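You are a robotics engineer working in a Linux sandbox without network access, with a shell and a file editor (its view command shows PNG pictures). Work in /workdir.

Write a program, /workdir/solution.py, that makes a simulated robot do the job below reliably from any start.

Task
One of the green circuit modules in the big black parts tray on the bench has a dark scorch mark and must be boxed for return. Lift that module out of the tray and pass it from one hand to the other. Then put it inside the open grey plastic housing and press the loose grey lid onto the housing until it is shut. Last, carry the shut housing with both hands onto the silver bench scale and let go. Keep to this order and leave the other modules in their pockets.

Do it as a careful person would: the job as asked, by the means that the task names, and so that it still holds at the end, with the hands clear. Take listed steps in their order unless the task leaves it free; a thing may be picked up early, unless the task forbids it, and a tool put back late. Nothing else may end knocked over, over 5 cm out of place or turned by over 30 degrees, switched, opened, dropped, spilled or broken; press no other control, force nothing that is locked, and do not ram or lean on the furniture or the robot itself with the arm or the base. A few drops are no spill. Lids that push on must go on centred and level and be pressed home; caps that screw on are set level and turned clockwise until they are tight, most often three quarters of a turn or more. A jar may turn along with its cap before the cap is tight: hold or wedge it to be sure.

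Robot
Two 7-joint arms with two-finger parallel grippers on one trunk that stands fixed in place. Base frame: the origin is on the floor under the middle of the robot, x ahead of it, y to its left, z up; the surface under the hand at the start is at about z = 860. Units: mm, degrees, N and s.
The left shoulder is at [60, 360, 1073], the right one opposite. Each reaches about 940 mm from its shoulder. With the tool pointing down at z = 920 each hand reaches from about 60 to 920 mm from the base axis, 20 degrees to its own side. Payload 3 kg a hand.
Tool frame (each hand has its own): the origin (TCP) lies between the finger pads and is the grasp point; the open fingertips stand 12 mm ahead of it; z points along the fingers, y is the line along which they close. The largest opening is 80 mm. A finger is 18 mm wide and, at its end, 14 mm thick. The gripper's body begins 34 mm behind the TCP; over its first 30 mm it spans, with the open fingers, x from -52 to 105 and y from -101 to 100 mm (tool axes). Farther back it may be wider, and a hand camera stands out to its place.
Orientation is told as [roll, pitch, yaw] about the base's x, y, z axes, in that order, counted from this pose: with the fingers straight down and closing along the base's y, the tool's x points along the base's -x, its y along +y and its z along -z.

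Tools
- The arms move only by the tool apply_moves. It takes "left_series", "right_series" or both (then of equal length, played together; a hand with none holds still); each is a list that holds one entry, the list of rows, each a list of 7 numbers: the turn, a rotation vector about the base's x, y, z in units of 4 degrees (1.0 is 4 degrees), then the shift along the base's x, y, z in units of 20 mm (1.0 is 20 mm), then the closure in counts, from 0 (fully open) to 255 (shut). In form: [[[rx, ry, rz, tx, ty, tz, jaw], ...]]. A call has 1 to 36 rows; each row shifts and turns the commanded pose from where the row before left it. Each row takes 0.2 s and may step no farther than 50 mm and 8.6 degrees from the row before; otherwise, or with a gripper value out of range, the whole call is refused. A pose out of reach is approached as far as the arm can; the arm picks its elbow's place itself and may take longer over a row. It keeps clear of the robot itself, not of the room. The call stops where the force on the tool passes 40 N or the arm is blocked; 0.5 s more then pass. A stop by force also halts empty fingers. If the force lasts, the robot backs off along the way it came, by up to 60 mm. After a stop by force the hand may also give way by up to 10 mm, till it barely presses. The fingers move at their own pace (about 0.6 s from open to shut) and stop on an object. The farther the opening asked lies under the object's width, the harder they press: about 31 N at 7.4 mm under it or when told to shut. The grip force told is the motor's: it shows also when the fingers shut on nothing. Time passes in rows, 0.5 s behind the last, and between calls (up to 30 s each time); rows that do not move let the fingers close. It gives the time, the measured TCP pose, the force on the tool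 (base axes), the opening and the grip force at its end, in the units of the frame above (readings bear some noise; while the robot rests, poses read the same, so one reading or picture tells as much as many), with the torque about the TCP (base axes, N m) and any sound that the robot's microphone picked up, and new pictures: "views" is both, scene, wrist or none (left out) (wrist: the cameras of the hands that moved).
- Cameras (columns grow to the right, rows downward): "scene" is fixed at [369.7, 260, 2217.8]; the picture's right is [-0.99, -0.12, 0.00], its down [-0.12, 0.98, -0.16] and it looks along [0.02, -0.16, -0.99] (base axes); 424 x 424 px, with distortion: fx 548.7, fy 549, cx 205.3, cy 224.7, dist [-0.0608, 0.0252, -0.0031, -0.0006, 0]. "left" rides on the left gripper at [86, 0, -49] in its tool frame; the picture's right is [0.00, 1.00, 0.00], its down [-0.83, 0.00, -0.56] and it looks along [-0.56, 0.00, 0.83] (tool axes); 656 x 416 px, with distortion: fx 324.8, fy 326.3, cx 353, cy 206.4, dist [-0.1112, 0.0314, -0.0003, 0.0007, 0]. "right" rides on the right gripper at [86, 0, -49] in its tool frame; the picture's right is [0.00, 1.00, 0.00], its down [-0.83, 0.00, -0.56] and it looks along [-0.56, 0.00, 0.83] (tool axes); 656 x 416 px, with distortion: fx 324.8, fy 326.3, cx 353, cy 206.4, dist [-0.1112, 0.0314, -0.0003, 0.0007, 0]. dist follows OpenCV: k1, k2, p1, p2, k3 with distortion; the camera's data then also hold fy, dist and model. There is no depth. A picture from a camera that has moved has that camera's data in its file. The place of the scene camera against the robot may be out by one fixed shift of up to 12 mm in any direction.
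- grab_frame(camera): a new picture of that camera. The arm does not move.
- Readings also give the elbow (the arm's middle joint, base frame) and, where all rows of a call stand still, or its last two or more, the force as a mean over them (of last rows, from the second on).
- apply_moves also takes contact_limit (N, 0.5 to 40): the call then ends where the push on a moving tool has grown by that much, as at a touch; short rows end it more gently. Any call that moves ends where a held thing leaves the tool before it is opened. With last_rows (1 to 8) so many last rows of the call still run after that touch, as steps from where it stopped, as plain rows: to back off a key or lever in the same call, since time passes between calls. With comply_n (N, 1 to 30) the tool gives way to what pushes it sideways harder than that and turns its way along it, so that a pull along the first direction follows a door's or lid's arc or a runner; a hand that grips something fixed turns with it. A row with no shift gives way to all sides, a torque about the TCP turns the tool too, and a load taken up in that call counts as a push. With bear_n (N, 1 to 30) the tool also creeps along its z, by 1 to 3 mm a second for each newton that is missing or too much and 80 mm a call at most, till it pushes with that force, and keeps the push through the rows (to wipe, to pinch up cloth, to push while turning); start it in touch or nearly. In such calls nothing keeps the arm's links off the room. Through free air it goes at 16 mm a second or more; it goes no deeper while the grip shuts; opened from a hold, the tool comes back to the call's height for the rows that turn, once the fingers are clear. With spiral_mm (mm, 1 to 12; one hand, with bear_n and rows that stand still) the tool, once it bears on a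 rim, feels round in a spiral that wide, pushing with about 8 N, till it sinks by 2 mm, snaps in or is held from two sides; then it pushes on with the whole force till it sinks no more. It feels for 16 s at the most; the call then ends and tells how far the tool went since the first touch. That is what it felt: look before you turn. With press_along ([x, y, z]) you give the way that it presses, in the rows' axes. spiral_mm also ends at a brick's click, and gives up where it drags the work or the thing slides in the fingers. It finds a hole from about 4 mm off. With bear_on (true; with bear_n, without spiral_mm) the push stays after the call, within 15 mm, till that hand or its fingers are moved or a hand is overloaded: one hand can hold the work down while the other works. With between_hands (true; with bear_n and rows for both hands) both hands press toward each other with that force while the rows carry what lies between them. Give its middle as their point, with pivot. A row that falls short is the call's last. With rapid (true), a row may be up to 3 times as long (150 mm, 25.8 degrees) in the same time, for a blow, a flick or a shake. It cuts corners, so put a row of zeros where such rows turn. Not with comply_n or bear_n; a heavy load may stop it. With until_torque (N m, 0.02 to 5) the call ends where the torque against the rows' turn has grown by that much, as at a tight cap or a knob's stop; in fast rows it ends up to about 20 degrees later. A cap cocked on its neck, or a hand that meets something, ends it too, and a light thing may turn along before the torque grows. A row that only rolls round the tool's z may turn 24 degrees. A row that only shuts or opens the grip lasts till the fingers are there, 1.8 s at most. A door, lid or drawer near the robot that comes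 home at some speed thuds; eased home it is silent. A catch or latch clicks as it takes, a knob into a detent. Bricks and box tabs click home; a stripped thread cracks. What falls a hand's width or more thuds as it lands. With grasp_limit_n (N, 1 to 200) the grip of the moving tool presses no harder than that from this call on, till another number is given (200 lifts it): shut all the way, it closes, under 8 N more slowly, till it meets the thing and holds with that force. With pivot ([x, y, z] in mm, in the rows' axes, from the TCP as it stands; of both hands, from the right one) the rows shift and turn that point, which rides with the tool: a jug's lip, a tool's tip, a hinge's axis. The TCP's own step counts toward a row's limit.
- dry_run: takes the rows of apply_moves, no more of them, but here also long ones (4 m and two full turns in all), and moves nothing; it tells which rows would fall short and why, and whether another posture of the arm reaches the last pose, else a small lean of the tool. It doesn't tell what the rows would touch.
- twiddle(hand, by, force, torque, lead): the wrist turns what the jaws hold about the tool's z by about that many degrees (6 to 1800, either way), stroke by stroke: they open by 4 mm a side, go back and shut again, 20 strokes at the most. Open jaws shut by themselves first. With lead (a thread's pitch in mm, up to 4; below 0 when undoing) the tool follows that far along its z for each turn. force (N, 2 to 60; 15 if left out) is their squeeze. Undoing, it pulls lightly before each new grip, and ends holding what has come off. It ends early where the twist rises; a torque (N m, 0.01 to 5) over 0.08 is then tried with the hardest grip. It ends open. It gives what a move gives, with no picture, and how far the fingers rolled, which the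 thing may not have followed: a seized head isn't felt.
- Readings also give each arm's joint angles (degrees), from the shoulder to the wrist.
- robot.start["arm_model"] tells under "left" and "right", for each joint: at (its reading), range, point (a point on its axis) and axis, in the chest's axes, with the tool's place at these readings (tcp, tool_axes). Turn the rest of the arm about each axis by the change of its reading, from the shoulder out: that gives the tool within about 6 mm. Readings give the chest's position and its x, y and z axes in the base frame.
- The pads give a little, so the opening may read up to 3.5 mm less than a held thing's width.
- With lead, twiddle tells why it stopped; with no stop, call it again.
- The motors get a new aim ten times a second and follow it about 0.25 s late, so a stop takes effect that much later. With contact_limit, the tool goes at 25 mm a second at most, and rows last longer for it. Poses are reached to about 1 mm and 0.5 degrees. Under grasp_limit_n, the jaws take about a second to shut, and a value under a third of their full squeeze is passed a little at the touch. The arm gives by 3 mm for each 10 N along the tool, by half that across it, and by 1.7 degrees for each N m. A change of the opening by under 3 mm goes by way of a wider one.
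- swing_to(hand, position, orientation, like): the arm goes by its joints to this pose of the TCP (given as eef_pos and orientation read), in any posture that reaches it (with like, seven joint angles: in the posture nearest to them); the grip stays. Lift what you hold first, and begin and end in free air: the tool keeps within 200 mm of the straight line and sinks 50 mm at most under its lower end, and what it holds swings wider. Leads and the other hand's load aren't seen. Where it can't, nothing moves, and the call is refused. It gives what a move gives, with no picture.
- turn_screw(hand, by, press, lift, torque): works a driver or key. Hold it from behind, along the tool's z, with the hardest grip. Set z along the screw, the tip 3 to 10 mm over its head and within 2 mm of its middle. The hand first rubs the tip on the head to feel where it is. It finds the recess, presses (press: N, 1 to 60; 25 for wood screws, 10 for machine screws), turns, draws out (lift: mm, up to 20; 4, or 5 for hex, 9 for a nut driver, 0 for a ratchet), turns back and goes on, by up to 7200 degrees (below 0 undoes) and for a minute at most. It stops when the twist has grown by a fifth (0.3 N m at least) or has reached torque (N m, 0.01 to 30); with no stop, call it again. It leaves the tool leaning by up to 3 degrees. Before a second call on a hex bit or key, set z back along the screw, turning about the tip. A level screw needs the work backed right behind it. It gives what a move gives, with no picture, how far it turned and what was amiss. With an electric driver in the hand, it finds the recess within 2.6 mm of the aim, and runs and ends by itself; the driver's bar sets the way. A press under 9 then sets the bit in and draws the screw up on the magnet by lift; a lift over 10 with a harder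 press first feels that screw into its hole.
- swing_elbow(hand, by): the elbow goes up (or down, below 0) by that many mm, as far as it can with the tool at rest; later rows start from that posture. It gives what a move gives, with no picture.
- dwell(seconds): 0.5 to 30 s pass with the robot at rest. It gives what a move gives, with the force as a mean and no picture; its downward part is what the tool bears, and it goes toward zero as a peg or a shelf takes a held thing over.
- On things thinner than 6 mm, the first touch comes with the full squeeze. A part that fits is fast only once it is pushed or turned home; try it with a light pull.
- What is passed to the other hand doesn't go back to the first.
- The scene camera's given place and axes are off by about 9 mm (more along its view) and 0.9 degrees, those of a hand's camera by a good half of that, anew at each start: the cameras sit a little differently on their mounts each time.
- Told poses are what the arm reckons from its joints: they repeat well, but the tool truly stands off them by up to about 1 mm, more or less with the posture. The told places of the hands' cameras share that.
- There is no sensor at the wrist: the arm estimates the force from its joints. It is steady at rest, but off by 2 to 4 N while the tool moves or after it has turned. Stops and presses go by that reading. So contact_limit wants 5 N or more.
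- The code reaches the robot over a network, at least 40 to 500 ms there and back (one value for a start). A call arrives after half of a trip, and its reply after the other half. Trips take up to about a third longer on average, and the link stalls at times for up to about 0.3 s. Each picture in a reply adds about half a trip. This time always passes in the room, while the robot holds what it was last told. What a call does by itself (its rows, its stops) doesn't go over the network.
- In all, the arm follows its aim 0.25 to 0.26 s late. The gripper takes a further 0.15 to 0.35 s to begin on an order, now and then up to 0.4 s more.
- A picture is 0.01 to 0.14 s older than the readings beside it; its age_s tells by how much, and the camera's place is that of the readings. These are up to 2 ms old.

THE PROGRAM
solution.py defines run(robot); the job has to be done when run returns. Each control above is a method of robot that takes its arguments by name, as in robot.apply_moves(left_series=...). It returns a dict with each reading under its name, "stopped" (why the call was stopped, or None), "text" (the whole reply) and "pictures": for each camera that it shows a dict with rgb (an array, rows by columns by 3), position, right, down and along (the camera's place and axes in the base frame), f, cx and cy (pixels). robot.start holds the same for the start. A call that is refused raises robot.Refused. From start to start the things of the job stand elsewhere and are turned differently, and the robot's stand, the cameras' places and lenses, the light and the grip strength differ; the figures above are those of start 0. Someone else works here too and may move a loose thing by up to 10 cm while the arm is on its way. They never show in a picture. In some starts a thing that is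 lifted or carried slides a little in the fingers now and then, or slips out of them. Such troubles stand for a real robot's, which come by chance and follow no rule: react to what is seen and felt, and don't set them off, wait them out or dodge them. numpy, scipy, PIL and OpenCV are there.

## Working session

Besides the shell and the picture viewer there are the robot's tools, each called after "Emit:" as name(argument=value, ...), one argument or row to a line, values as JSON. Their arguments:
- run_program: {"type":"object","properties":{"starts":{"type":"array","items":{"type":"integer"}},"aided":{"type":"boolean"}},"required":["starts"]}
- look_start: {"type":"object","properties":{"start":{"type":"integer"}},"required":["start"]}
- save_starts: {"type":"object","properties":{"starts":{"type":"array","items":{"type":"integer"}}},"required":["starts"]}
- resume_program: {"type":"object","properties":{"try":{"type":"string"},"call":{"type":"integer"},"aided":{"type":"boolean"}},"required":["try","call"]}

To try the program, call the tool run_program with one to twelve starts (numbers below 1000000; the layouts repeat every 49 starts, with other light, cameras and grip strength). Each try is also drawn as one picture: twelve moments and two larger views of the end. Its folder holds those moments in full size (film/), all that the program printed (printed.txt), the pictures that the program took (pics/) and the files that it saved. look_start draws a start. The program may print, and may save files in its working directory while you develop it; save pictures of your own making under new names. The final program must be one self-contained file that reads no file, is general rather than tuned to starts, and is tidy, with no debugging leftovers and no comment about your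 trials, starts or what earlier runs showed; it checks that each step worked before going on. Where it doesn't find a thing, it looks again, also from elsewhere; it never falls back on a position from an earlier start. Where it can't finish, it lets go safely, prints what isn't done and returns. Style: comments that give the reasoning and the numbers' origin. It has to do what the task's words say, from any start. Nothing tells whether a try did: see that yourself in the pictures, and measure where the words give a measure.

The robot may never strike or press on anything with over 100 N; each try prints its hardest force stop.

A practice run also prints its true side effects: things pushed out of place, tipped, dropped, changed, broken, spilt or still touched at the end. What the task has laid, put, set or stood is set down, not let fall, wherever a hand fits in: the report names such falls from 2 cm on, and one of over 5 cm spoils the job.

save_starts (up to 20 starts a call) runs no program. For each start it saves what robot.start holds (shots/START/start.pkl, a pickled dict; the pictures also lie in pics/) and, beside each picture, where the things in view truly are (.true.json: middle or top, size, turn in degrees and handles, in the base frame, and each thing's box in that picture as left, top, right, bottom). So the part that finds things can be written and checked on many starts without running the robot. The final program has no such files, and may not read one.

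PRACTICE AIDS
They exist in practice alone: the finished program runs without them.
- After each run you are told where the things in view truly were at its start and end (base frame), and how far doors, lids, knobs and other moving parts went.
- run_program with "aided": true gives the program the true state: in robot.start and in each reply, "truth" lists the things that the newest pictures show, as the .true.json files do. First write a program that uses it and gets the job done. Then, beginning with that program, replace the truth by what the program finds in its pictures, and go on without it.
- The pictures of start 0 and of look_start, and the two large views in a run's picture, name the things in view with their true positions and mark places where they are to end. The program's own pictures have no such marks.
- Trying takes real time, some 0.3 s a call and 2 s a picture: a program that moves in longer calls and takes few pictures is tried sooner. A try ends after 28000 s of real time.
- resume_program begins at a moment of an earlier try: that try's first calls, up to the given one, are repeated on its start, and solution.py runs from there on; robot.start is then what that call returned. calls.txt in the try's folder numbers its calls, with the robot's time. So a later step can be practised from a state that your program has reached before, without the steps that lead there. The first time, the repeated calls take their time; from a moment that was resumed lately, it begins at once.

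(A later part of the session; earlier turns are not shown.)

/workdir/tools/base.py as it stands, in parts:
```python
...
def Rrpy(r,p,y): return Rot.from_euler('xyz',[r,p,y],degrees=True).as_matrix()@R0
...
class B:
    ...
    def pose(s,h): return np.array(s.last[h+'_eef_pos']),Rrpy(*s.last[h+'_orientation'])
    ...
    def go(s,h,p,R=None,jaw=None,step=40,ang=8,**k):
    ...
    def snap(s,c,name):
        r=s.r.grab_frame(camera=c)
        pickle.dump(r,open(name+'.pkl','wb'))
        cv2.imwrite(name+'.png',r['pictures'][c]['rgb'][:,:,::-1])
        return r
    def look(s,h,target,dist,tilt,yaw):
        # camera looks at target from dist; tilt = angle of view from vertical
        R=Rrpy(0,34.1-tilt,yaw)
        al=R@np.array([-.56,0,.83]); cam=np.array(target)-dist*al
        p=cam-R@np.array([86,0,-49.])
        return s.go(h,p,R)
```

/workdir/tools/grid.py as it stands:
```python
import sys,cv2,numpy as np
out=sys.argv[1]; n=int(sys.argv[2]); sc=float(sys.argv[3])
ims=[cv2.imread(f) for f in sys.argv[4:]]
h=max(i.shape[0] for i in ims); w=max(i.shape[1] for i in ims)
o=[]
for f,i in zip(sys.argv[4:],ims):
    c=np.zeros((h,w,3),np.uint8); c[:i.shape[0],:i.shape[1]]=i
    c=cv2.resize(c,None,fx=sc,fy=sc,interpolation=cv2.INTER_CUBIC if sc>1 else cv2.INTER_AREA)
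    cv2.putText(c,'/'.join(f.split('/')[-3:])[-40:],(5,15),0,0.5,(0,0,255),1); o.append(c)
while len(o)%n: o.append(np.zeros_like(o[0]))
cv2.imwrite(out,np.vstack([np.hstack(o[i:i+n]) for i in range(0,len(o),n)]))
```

View /workdir/view/a.png

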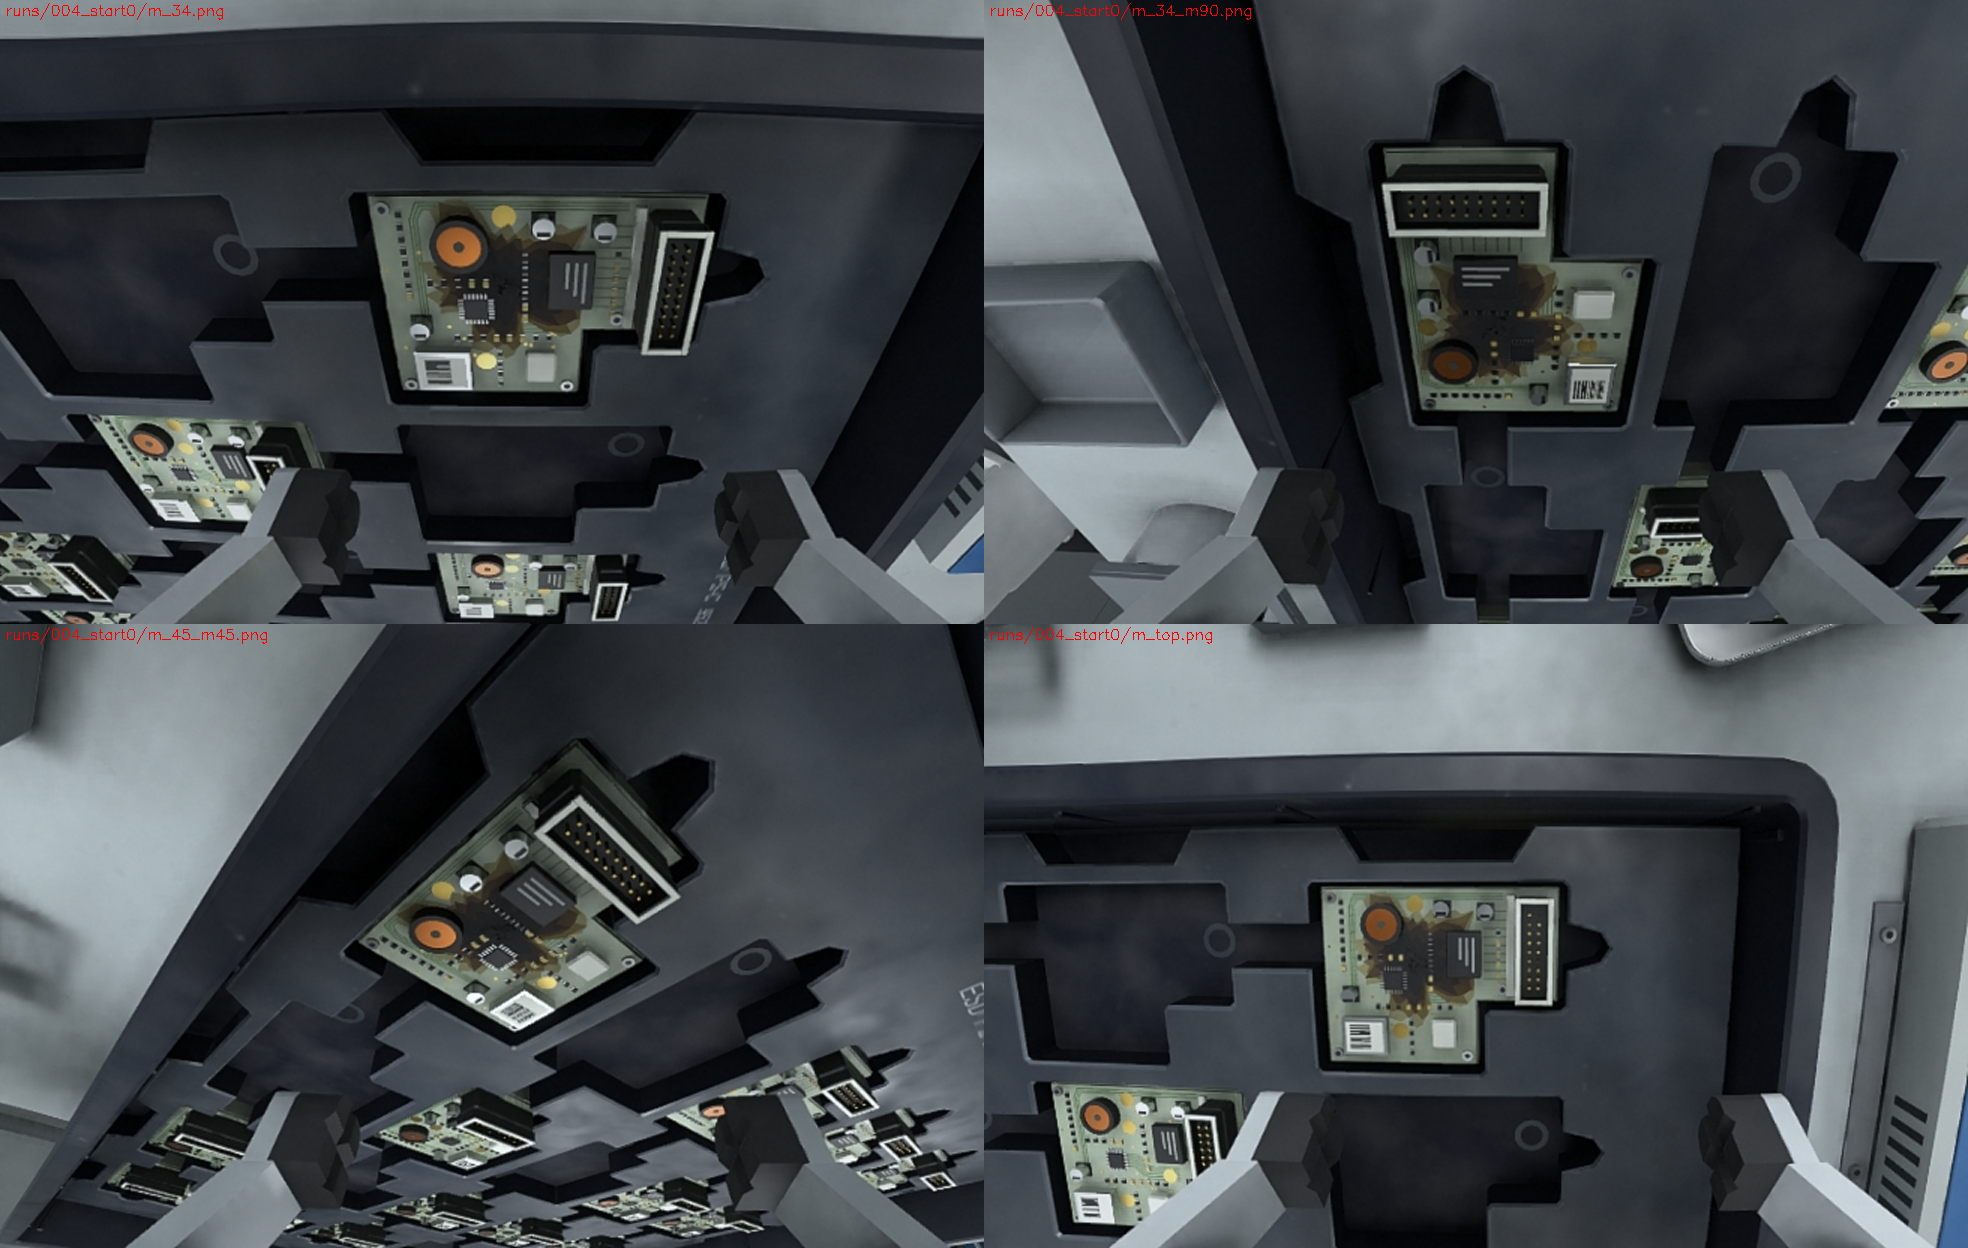

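View /workdir/view/b.png

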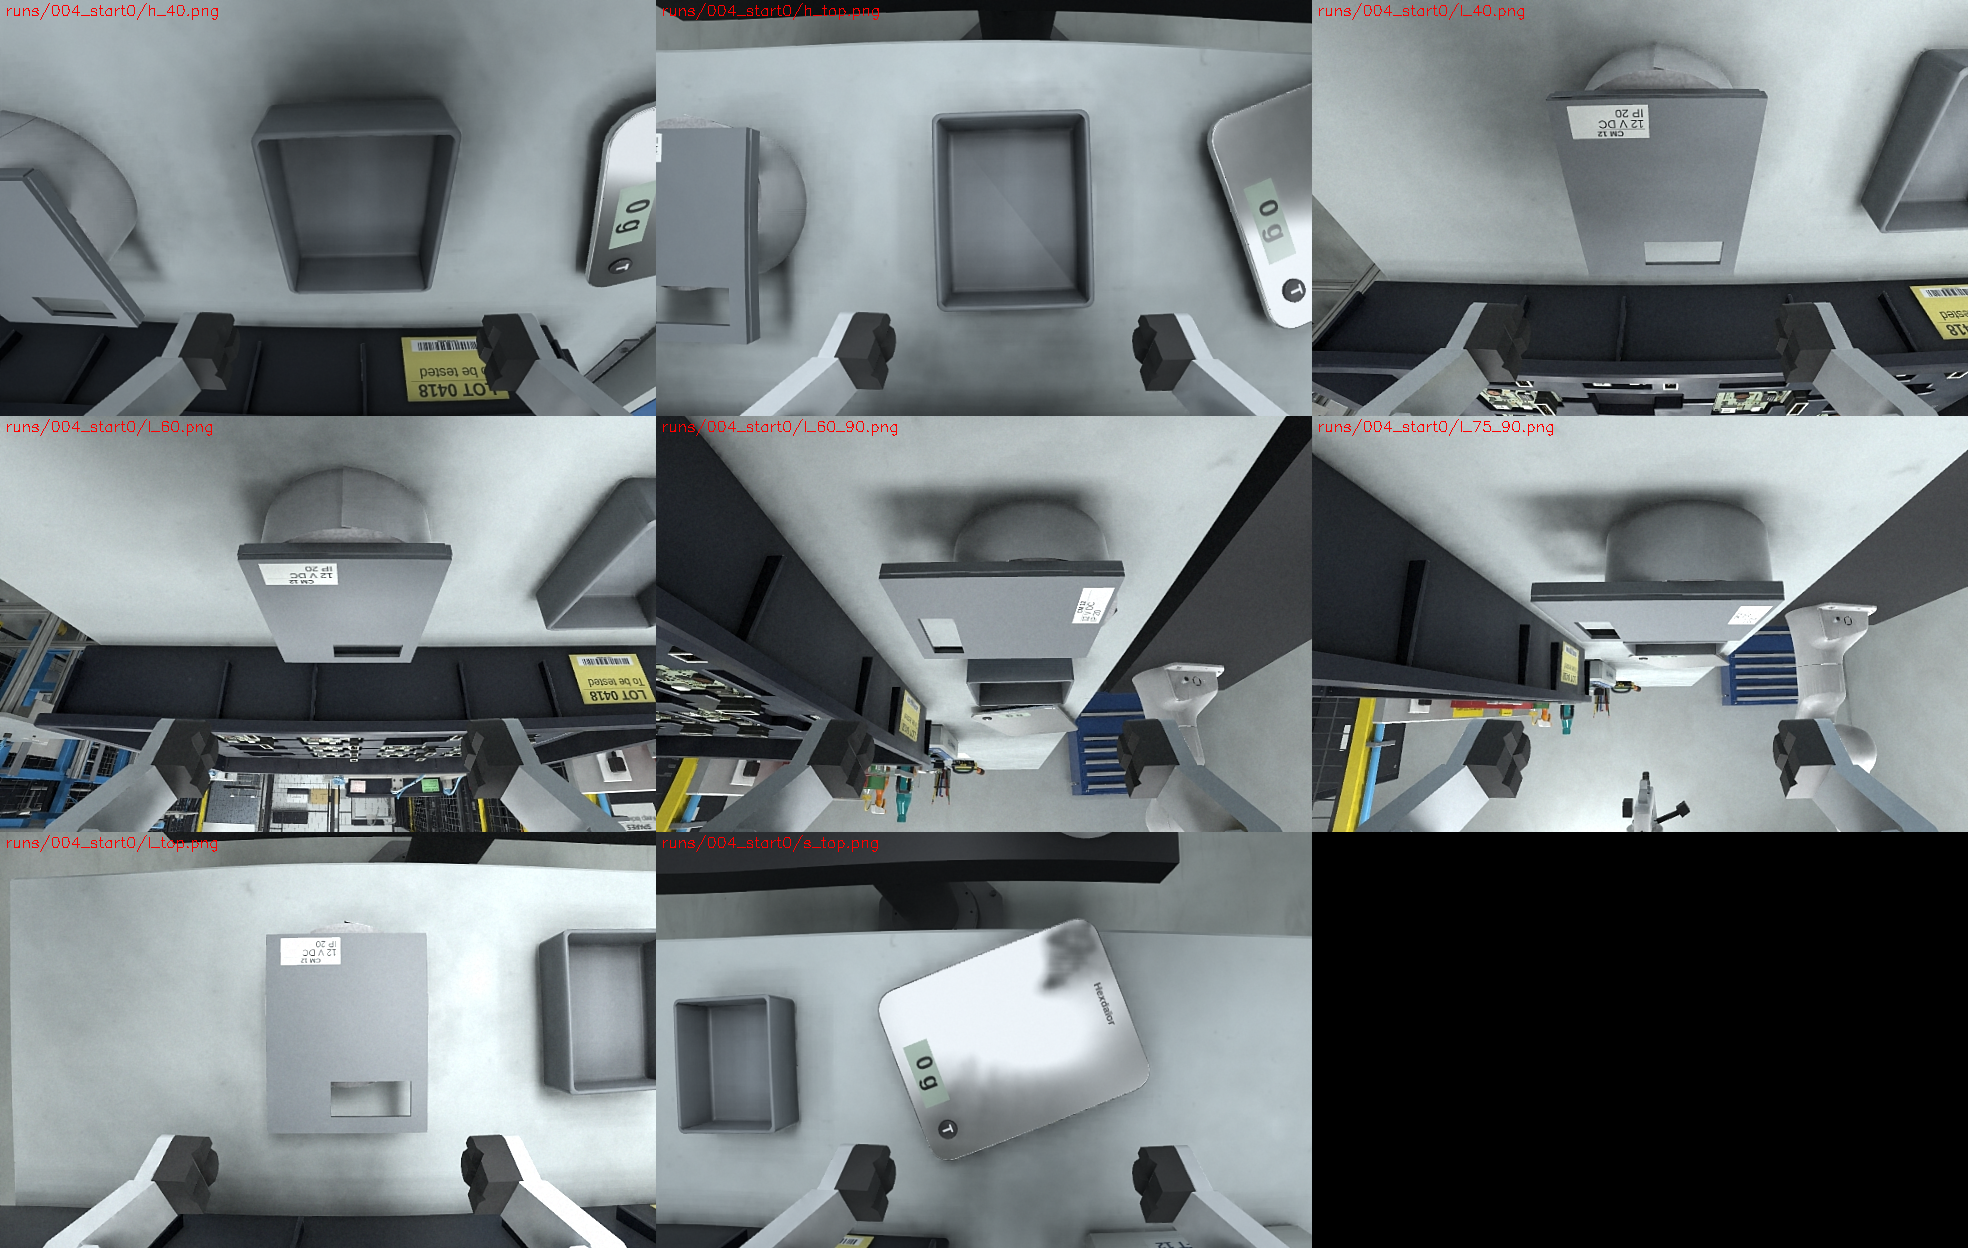

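```bash
cd /workdir; cat > tools/cam.py <<'E'
import numpy as np, cv2, pickle
def proj(p,X):
    X=np.asarray(X,float); d=X-p['position']
    z=d@p['along']; x=d@p['right']/z; y=d@p['down']/z
    k1,k2,p1,p2,k3=p['dist']; r2=x*x+y*y; s=1+k1*r2+k2*r2*r2+k3*r2**3
    xd=x*s+2*p1*x*y+p2*(r2+2*x*x); yd=y*s+p1*(r2+2*y*y)+2*p2*x*y
    return np.stack([p['f']*xd+p['cx'],p['fy']*yd+p['cy']],-1)
def ray(p,uv):
    K=np.array([[p['f'],0,p['cx']],[0,p['fy'],p['cy']],[0,0,1]])
    n=cv2.undistortPoints(np.array(uv,float).reshape(-1,1,2),K,np.array(p['dist'],float)).reshape(-1,2)
    return n[:,:1]*p['right']+n[:,1:]*p['down']+p['along']
def hit(p,uv,z):
    r=ray(p,uv); return p['position']+r*((z-p['position'][2])/r[:,2:])
def tri(ps,uvs):
    A=np.zeros((3,3));b=np.zeros(3)
    for p,uv in zip(ps,uvs):
        r=ray(p,uv)[0]; r/=np.linalg.norm(r); M=np.eye(3)-np.outer(r,r); A+=M; b+=M@p['position']
    return np.linalg.solve(A,b)
def rect(p,c,yaw,half,res,grid=10):
    a=np.radians(yaw); ex=np.array([np.cos(a),np.sin(a),0]); ey=np.array([-np.sin(a),np.cos(a),0])
    u=np.arange(-half[0],half[0],res); v=np.arange(half[1],-half[1],-res)
    X=np.array(c)+u[None,:,None]*ex+v[:,None,None]*ey
    m=proj(p,X).astype(np.float32)
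    im=cv2.remap(p['rgb'][:,:,::-1],m[...,0],m[...,1],cv2.INTER_CUBIC).copy()
    if grid:
        o=im.copy()
        for g in range(-(half[0]//grid)*grid,half[0],grid):
            i=int((g+half[0])/res); cv2.line(o,(i,0),(i,len(v)),(0,0,255) if g==0 else (0,255,255),1); cv2.putText(im,str(g),(i,10),0,0.35,(0,255,255))
        for g in range(-(half[1]//grid)*grid,half[1],grid):
            i=int((half[1]-g)/res); cv2.line(o,(0,i),(len(u),i),(0,0,255) if g==0 else (0,255,255),1); cv2.putText(im,str(g),(0,i),0,0.35,(0,255,255))
        im=cv2.addWeighted(im,.75,o,.25,0)
    return im
def load(f):
    r=pickle.load(open(f,'rb')); return list(r['pictures'].values())[0]
E
cat > /tmp/a.py <<'E'
import sys; sys.path.insert(0,'tools')
from cam import *
D='runs/004_start0/'
rows=[]
for z in (913,939):
    rows.append(np.hstack([rect(load(D+n+'.pkl'),[684,54,z],0,(55,70),0.2) for n in ('m_top','m_34','m_34_m90')]))
cv2.imwrite('view/a.png',np.vstack(rows))
E
python3 /tmp/a.py
```

```text
(no output)
```

View /workdir/view/a.png

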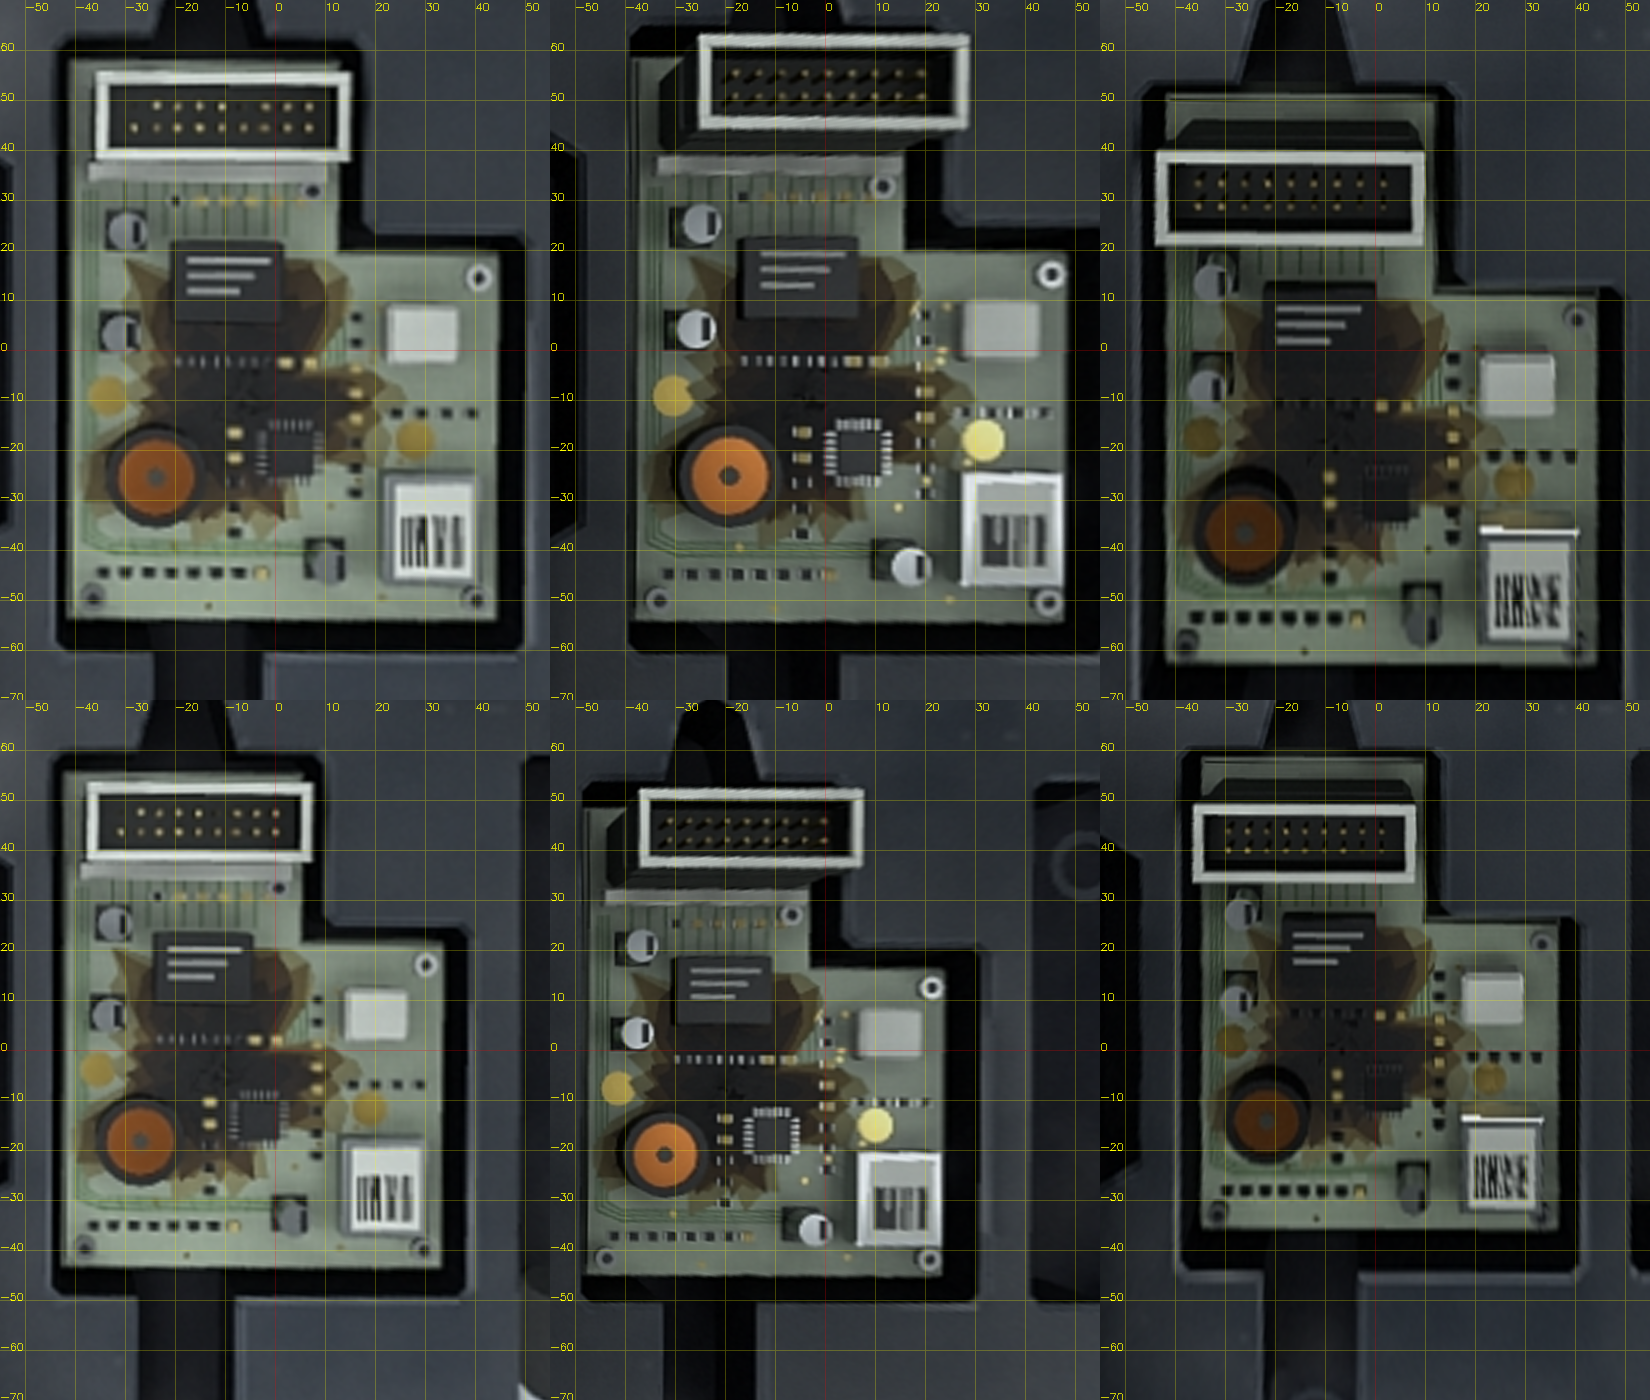

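View /workdir/runs/004_start0/film.png

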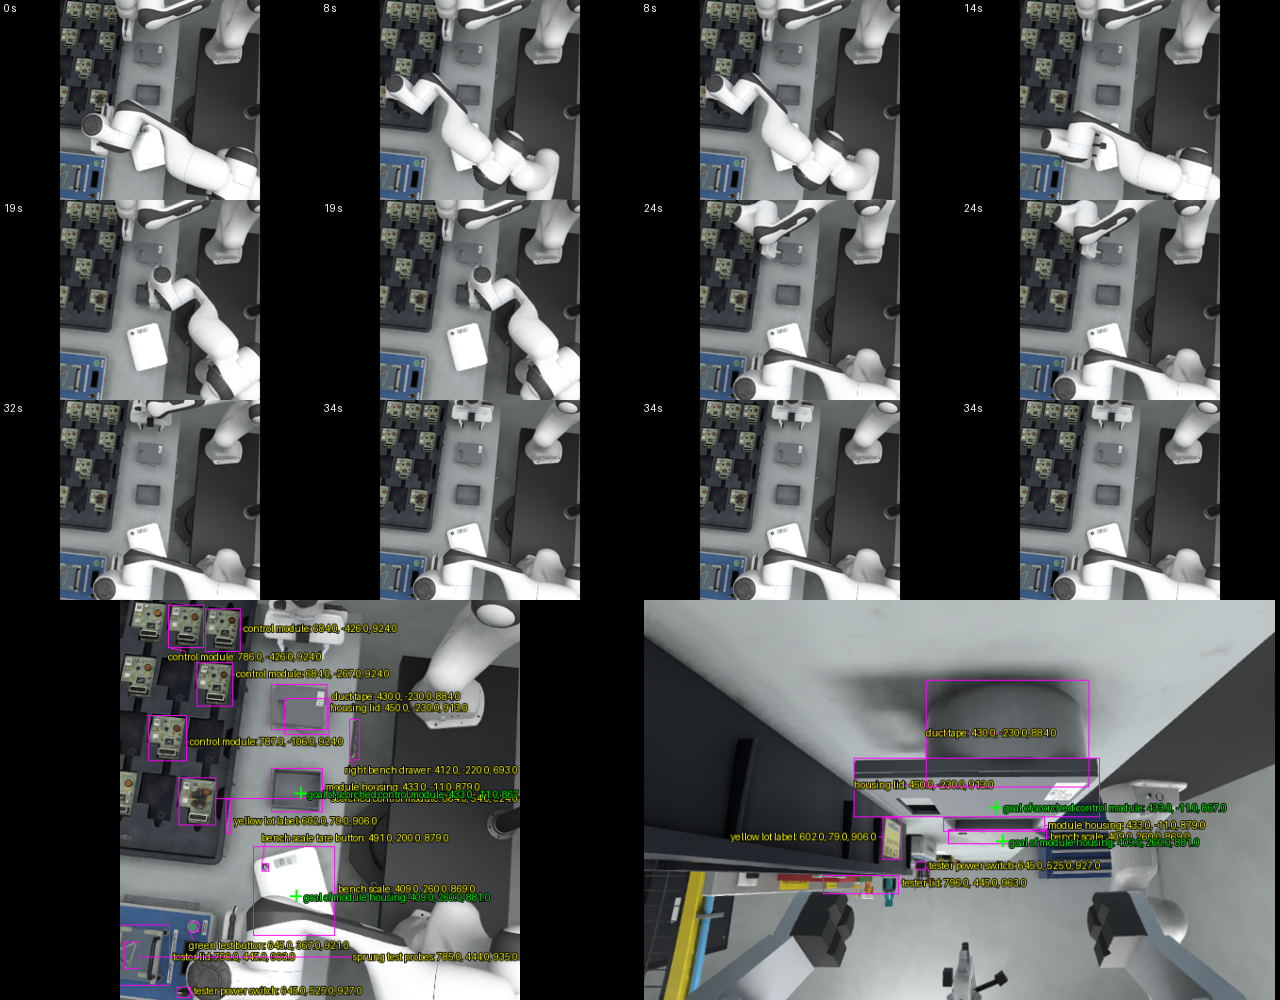

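```bash
cd /workdir; cat tools/base.py > solution.py; cat >> solution.py <<'E'
def tr(r,n='scorched control module'):
    for t in r['truth']:
        if t['name']==n: print('   TRUE',{k:v for k,v in t.items() if k not in('box',)})
def run(robot):
    b=B(robot)
    T={t['name']:t for t in robot.start['truth']}
    M=np.array(T['scorched control module']['centre'])
    C=M+[-15,43,15]
    b.go('left',C+[0,0,60],Rrpy(0,0,0),jaw=150)
    b.go('left',C+[0,0,60])
    b.snap('left','g0')
    b.go('left',C+[0,0,-6],step=10,contact_limit=8)
    b.snap('left','g1')
    b.go('left',b.pose('left')[0],jaw=255)
    r=robot.dwell(seconds=1); print(r['text'])
    tr(b.snap('left','g2'))
    b.go('left',C+[0,0,60],step=10)
    tr(b.snap('left','g3'))
    P=np.array([520,60,1100.])
    b.go('left',P,step=25)
    tr(b.snap('left','g4'))
    b.look('right',P+[0,-30,0],230,75,90); tr(b.snap('right','v1'))
    b.look('right',P+[0,-30,0],230,92,90); tr(b.snap('right','v2'))
    b.look('right',P+[0,-30,0],230,115,90); tr(b.snap('right','v3'))
    b.look('right',P+[0,-30,0],260,92,90)
    b.go('left',P,Rrpy(0,0,-90)); tr(b.snap('right','v4'))
    b.look('right',P+[0,0,0],180,92,90); tr(b.snap('right','v5'))
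    b.look('right',P+[0,0,80],300,92,90); tr(b.snap('right','v6'))
    b.go('left',P,Rrpy(0,0,0)); tr(b.snap('right','v7'))
E
```

```text
(no output)
```

Emit:
run_program(
  starts=[0],
  aided=true,
)

```text
start 0: the program ran to its end; ended at 34 s after 27 calls; force stops 0; side effects: mod is still touched; picture: runs/005_start0/film.png
truly, at the start (base frame, mm): scorched control module middle [684.0, 54.0, 924.0], turned 0.0 degrees; module housing middle [433.0, -11.0, 879.0], turned 92.0 degrees; bench scale middle [409.0, 260.0, 869.0], turned 21.0 degrees; housing lid middle [450.0, -230.0, 913.0], turned -90.0 degrees; bench scale tare button middle [491.0, 200.0, 879.0], slid to -0.0 (shut 0.0, open 2.0); yellow lot label middle [602.0, 79.0, 906.0], turned -90.0 degrees; green test button middle [645.0, 367.0, 921.0], slid to -0.0 (shut 0.0, open 4.0); control module middle [684.0, -267.0, 924.0], turned 0.0 degrees; duct tape middle [430.0, -230.0, 884.0], turned -90.0 degrees; control module middle [684.0, -426.0, 924.0], turned 0.0 degrees; tester lid middle [796.0, 445.0, 963.0], turned to 0.0 degrees (shut 0.0, open 100.0); sprung test probes middle [785.0, 444.0, 935.0], slid to -0.0 (shut 0.0, open 5.0); tester power switch middle [645.0, 525.0, 927.0], turned to 0.0 degrees (shut 0.0, open 90.0); control module middle [787.0, -106.0, 924.0], turned 0.0 degrees; control module middle [786.0, -426.0, 924.0], turned 0.0 degrees; control module middle [890.0, 53.0, 924.0], turned 0.0 degrees
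truly, at the end (base frame, mm): scorched control module middle [535.0, 16.0, 1088.0], turned 0.0 degrees; module housing middle [433.0, -11.0, 879.0], turned 92.0 degrees; bench scale middle [409.0, 260.0, 869.0], turned 21.0 degrees; yellow lot label middle [602.0, 79.0, 906.0], turned -90.0 degrees; bench scale tare button middle [491.0, 200.0, 879.0], slid to -0.0 (shut 0.0, open 2.0); housing lid middle [450.0, -230.0, 913.0], turned -90.0 degrees; duct tape middle [430.0, -230.0, 884.0], turned -90.0 degrees; control module middle [684.0, -267.0, 924.0], turned 0.0 degrees; control module middle [787.0, -106.0, 924.0], turned 0.0 degrees; green test button middle [645.0, 367.0, 921.0], slid to -0.0 (shut 0.0, open 4.0); control module middle [890.0, 53.0, 924.0], turned 0.0 degrees; control module middle [684.0, -426.0, 924.0], turned 0.0 degrees
truly, parts that move: bench scale tare button slides from 0 (shut) to 2 (open) mm: -0 at the start, -0 to -0 on the way, -0 at the end; green test button slides from 0 (shut) to 4 (open) mm: -0 at the start, -0 to -0 on the way, -0 at the end; tester lid turns from 0 (shut) to 100 (open) degrees: 0 at the start, 0 to 0 on the way, 0 at the end; sprung test probes slides from 0 (shut) to 5 (open) mm: -0 at the start, -0 to -0 on the way, -0 at the end; tester power switch turns from 0 (shut) to 90 (open) degrees: 0 at the start, 0 to 0 on the way, 0 at the end; right bench drawer slides from 0 (shut) to 220 (open) mm: 0 at the start, 0 to 0 on the way, 0 at the end
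1, -41.0, 90.0] F [-0.3, -3.1, 1.3] w 80.0 g 0.0 J [29.7, -13.6, -9.4, 125.1, 42.5, 60.1, -89.0] None
   TRUE {'name': 'scorched control module', 'centre': [535.0, 16.0, 1088.0], 'size': [86.0, 112.0, 30.0], 'yaw': 0.0, 'tilt': 0, 'foot_top_z': [1073.0, 1103.0]}
right go [ 520.  -113.  1139.1] [ -0.  -57.9  90. ] -> [ 519.9 -113.7 1139.6] [-0.7, -58.1, 90.2] F [-1.6, -5.1, 0.5] w 80.0 g 0.0 J [30.6, -12.8, -16.1, 133.0, 64.0, 60.7, -110.1] None
   TRUE {'name': 'scorched control module', 'centre': [535.0, 16.0, 1088.0], 'size': [86.0, 112.0, 30.0], 'yaw': 0.0, 'tilt': 0, 'foot_top_z': [1073.0, 1103.0]}
right go [ 520.  -116.9 1080.2] [  0.  -80.9  90. ] -> [ 520.5 -116.9 1079.6] [1.8, -80.6, 88.5] F [-2.1, -5.1, 1.2] w 80.0 g 0.0 J [29.8, -1.6, -22.7, 137.1, 87.7, 78.1, -134.5] None
   TRUE {'name': 'scorched control module', 'centre': [535.0, 16.0, 1088.0], 'size': [86.0, 112.0, 30.0], 'yaw': 0.0, 'tilt': 0, 'foot_top_z': [1073.0, 1103.0]}
right go [ 520.  -143.  1138.1] [ -0.  -57.9  90. ] -> [ 519.6 -143.1 1138.7] [0.4, -57.7, 89.9] F [-2.1, -3.4, -1.6] w 80.0 g 0.0 J [28.5, -13.6, -18.0, 133.4, 61.2, 64.2, -110.7] None
left go [ 520.   60. 1100.] [  0.   0. -90.] -> [ 519.8   60.2 1099.6] [0.0, 0.0, -89.7] F [0.1, -0.4, -0.9] w 15.7 g 31.3 J [20.2, -1.0, 12.9, 115.4, 0.2, 65.6, -56.7] None
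   TRUE {'name': 'scorched control module', 'centre': [476.0, 44.0, 1088.0], 'size': [86.0, 112.0, 30.0], 'yaw': -90.0, 'tilt': 0, 'foot_top_z': [1073.0, 1103.0]}
right go [ 520.   -32.9 1140.8] [ -0.  -57.9  90. ] -> [ 519.6  -33.2 1141.1] [-0.2, -57.7, 90.1] F [-3.4, -3.4, 0.9] w 80.0 g 0.1 J [34.6, -8.2, -10.1, 128.6, 68.6, 54.2, -106.8] None
   TRUE {'name': 'scorched control module', 'centre': [476.0, 44.0, 1088.0], 'size': [86.0, 112.0, 30.0], 'yaw': -90.0, 'tilt': 0, 'foot_top_z': [1073.0, 1103.0]}
right go [ 520.  -153.  1216.8] [ -0.  -57.9  90. ] -> [ 520.3 -152.5 1215.6] [-0.2, -58.4, 90.3] F [-0.9, -4.2, 0.3] w 80.0 g 0.1 J [26.9, -17.7, -17.7, 127.5, 57.1, 69.6, -102.3] None
   TRUE {'name': 'scorched control module', 'centre': [476.0, 44.0, 1088.0], 'size': [86.0, 112.0, 30.0], 'yaw': -90.0, 'tilt': 0, 'foot_top_z': [1073.0, 1103.0]}
left go [ 520.   60. 1100.] [0. 0. 0.] -> [ 520.1   60.2 1099.3] [0.0, 0.2, 0.0] F [1.9, 0.8, -1.1] w 15.7 g 30.4 J [19.3, -0.8, 13.7, 115.2, 0.3, 65.7, 32.8] None
   TRUE {'name': 'scorched control module', 'centre': [535.0, 16.0, 1088.0], 'size': [86.0, 112.0, 30.0], 'yaw': 0.0, 'tilt': 0, 'foot_top_z': [1073.0, 1103.0]}
```

```bash
cd /workdir; D=runs/005_start0; head -50 $D/printed.txt | cut -c1-220; python3 tools/grid.py view/a.png 3 1 $D/g[1-4].png $D/v*.png
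```

```text
left go [669.  97. 999.] [0. 0. 0.] -> [669.2  96.6 999.1] [0.1, 0.0, 0.1] F [-1.4, 1.3, 1.9] w 32.6 g 0.1 J [15.7, 24.1, 8.9, 96.5, -4.3, 59.9, 26.1] None
left go [669.  97. 999.] [0.1 0.  0.1] -> [669.1  96.4 998.9] [0.0, 0.0, 0.0] F [-1.4, 1.5, 0.7] w 32.6 g 0.1 J [15.7, 24.0, 8.9, 96.7, -4.3, 59.7, 26.0] None
left go [669.  97. 933.] [0. 0. 0.] -> [669.3  97.4 935.5] [0.0, 0.0, 0.0] F [0.6, -2.3, 2.2] w 32.5 g 0.1 J [15.9, 28.4, 8.4, 99.7, -5.1, 52.3, 26.4] stopped in row 7 (left hand): the force on the tool changed by as muc
left go [669.3  97.4 935.5] [0. 0. 0.] -> [669.3  97.3 935.7] [0.0, 0.0, 0.0] F [0.3, -1.8, 0.8] w 15.7 g 30.5 J [15.9, 28.4, 8.4, 99.7, -5.1, 52.3, 26.5] None
time: 10.0
left_eef_pos: [669.3, 97.4, 935.7]
left_orientation: [0.0, 0.0, 0.0]
left_contact_force: [0.1, -1.9, 1.0]
left_mean force: [0.3, -2.02, 0.81]
left_ft_torque: [0.21, 0.14, -0.06]
left_gripper_width: 15.7
left_grip_force: 31.4
left_joint angles: [15.9, 28.4, 8.4, 99.7, -5.1, 52.3, 26.5]
left_elbow: [270.0, 286.8, 1312.1]
right_eef_pos: [526.9, -261.2, 1162.2]
right_orientation: [0.0, -0.1, 0.0]
right_contact_force: [0.2, 1.7, -0.3]
right_mean force: [0.28, 1.59, -0.2]
right_ft_torque: [-0.1, 0.01, -0.02]
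right_gripper_width: 80.0
right_grip_force: 0.1
right_joint angles: [5.8, -15.2, 5.5, 121.7, 1.5, 73.4, 10.7]
right_elbow: [56.1, -352.9, 1399.2]
chest position: [-0.1, 0.0, 1073.2]
chest axes: [[1.0, 0.0, 0.0], [0.0, 1.0, 0.0], [0.0, 0.0, 1.0]]
   TRUE {'name': 'scorched control module', 'centre': [685.0, 53.0, 924.0], 'size': [86.0, 112.0, 30.0], 'yaw': 0.0, 'tilt': 0, 'foot_top_z': [909.0, 939.0]}
left go [669.  97. 999.] [0. 0. 0.] -> [668.5  97.9 998.4] [0.1, 0.0, 0.0] F [0.9, 0.1, -2.5] w 15.7 g 31.4 J [15.7, 23.8, 8.8, 97.0, -4.2, 59.6, 25.9] None
   TRUE {'name': 'scorched control module', 'centre': [683.0, 53.0, 987.0], 'size': [86.0, 112.0, 30.0], 'yaw': 0.0, 'tilt': 0, 'foot_top_z': [972.0, 1002.0]}
left go [ 520.   60. 1100.] [0.1 0.  0. ] -> [ 519.3   60.6 1099.7] [0.2, 0.0, 0.0] F [-0.2, 0.5, -1.4] w 15.7 g 31.3 J [19.7, -1.1, 13.3, 115.5, 0.1, 65.6, 33.1] None
   TRUE {'name': 'scorched control module', 'centre': [535.0, 16.0, 1088.0], 'size': [86.0, 112.0, 30.0], 'yaw': 0.0, 'tilt': 0, 'foot_top_z': [1073.0, 1103.0]}
right go [ 520.   -95.3 1179.2] [  0.  -40.9  90. ] -> [ 520.4  -94.5 1179. ] [0.1, -41.0, 90.0] F [-0.3, -3.1, 1.3] w 80.0 g 0.0 J [29.7, -13.6, -9.4, 125.1, 42.5, 60.1, -89.0] None
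   TRUE {'name': 'scorched control module', 'centre': [535.0, 16.0, 1088.0], 'size': [86.0, 112.0, 30.0], 'yaw': 0.0, 'tilt': 0, 'foot_top_z': [1073.0, 1103.0]}
right go [ 520.  -113.  1139.1] [ -0.  -57.9  90. ] -> [ 519.9 -113.7 1139.6] [-0.7, -58.1, 90.2] F [-1.6, -5.1, 0.5] w 80.0 g 0.0 J [30.6, -12.8, -16.1, 133.0, 64.0, 60.7, -110.1] None
   TRUE {'name': 'scorched control module', 'centre': [535.0, 16.0, 1088.0], 'size': [86.0, 112.0, 30.0], 'yaw': 0.0, 'tilt': 0, 'foot_top_z': [1073.0, 1103.0]}
right go [ 520.  -116.9 1080.2] [  0.  -80.9  90. ] -> [ 520.5 -116.9 1079.6] [1.8, -80.6, 88.5] F [-2.1, -5.1, 1.2] w 80.0 g 0.0 J [29.8, -1.6, -22.7, 137.1, 87.7, 78.1, -134.5] None
   TRUE {'name': 'scorched control module', 'centre': [535.0, 16.0, 1088.0], 'size': [86.0, 112.0, 30.0], 'yaw': 0.0, 'tilt': 0, 'foot_top_z': [1073.0, 1103.0]}
right go [ 520.  -143.  1138.1] [ -0.  -57.9  90. ] -> [ 519.6 -143.1 1138.7] [0.4, -57.7, 89.9] F [-2.1, -3.4, -1.6] w 80.0 g 0.0 J [28.5, -13.6, -18.0, 133.4, 61.2, 64.2, -110.7] None
left go [ 520.   60. 1100.] [  0.   0. -90.] -> [ 519.8   60.2 1099.6] [0.0, 0.0, -89.7] F [0.1, -0.4, -0.9] w 15.7 g 31.3 J [20.2, -1.0, 12.9, 115.4, 0.2, 65.6, -56.7] None
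   TRUE {'name': 'scorched control module', 'centre': [476.0, 44.0, 1088.0], 'size': [86.0, 112.0, 30.0], 'yaw': -90.0, 'tilt': 0, 'foot_top_z': [1073.0, 1103.0]}
right go [ 520.   -32.9 1140.8] [ -0.  -57.9  90. ] -> [ 519.6  -33.2 1141.1] [-0.2, -57.7, 90.1] F [-3.4, -3.4, 0.9] w 80.0 g 0.1 J [34.6, -8.2, -10.1, 128.6, 68.6, 54.2, -106.8] None
   TRUE {'name': 'scorched control module', 'centre': [476.0, 44.0, 1088.0], 'size': [86.0, 112.0, 30.0], 'yaw': -90.0, 'tilt': 0, 'foot_top_z': [1073.0, 1103.0]}
right go [ 520.  -153.  1216.8] [ -0.  -57.9  90. ] -> [ 520.3 -152.5 1215.6] [-0.2, -58.4, 90.3] F [-0.9, -4.2, 0.3] w 80.0 g 0.1 J [26.9, -17.7, -17.7, 127.5, 57.1, 69.6, -102.3] None
   TRUE {'name': 'scorched control module', 'centre': [476.0, 44.0, 1088.0], 'size': [86.0, 112.0, 30.0], 'yaw': -90.0, 'tilt': 0, 'foot_top_z': [1073.0, 1103.0]}
left go [ 520.   60. 1100.] [0. 0. 0.] -> [ 520.1   60.2 1099.3] [0.0, 0.2, 0.0] F [1.9, 0.8, -1.1] w 15.7 g 30.4 J [19.3, -0.8, 13.7, 115.2, 0.3, 65.7, 32.8] None
   TRUE {'name': 'scorched control module', 'centre': [535.0, 16.0, 1088.0], 'size': [86.0, 112.0, 30.0], 'yaw': 0.0, 'tilt': 0, 'foot_top_z': [1073.0, 1103.0]}
```

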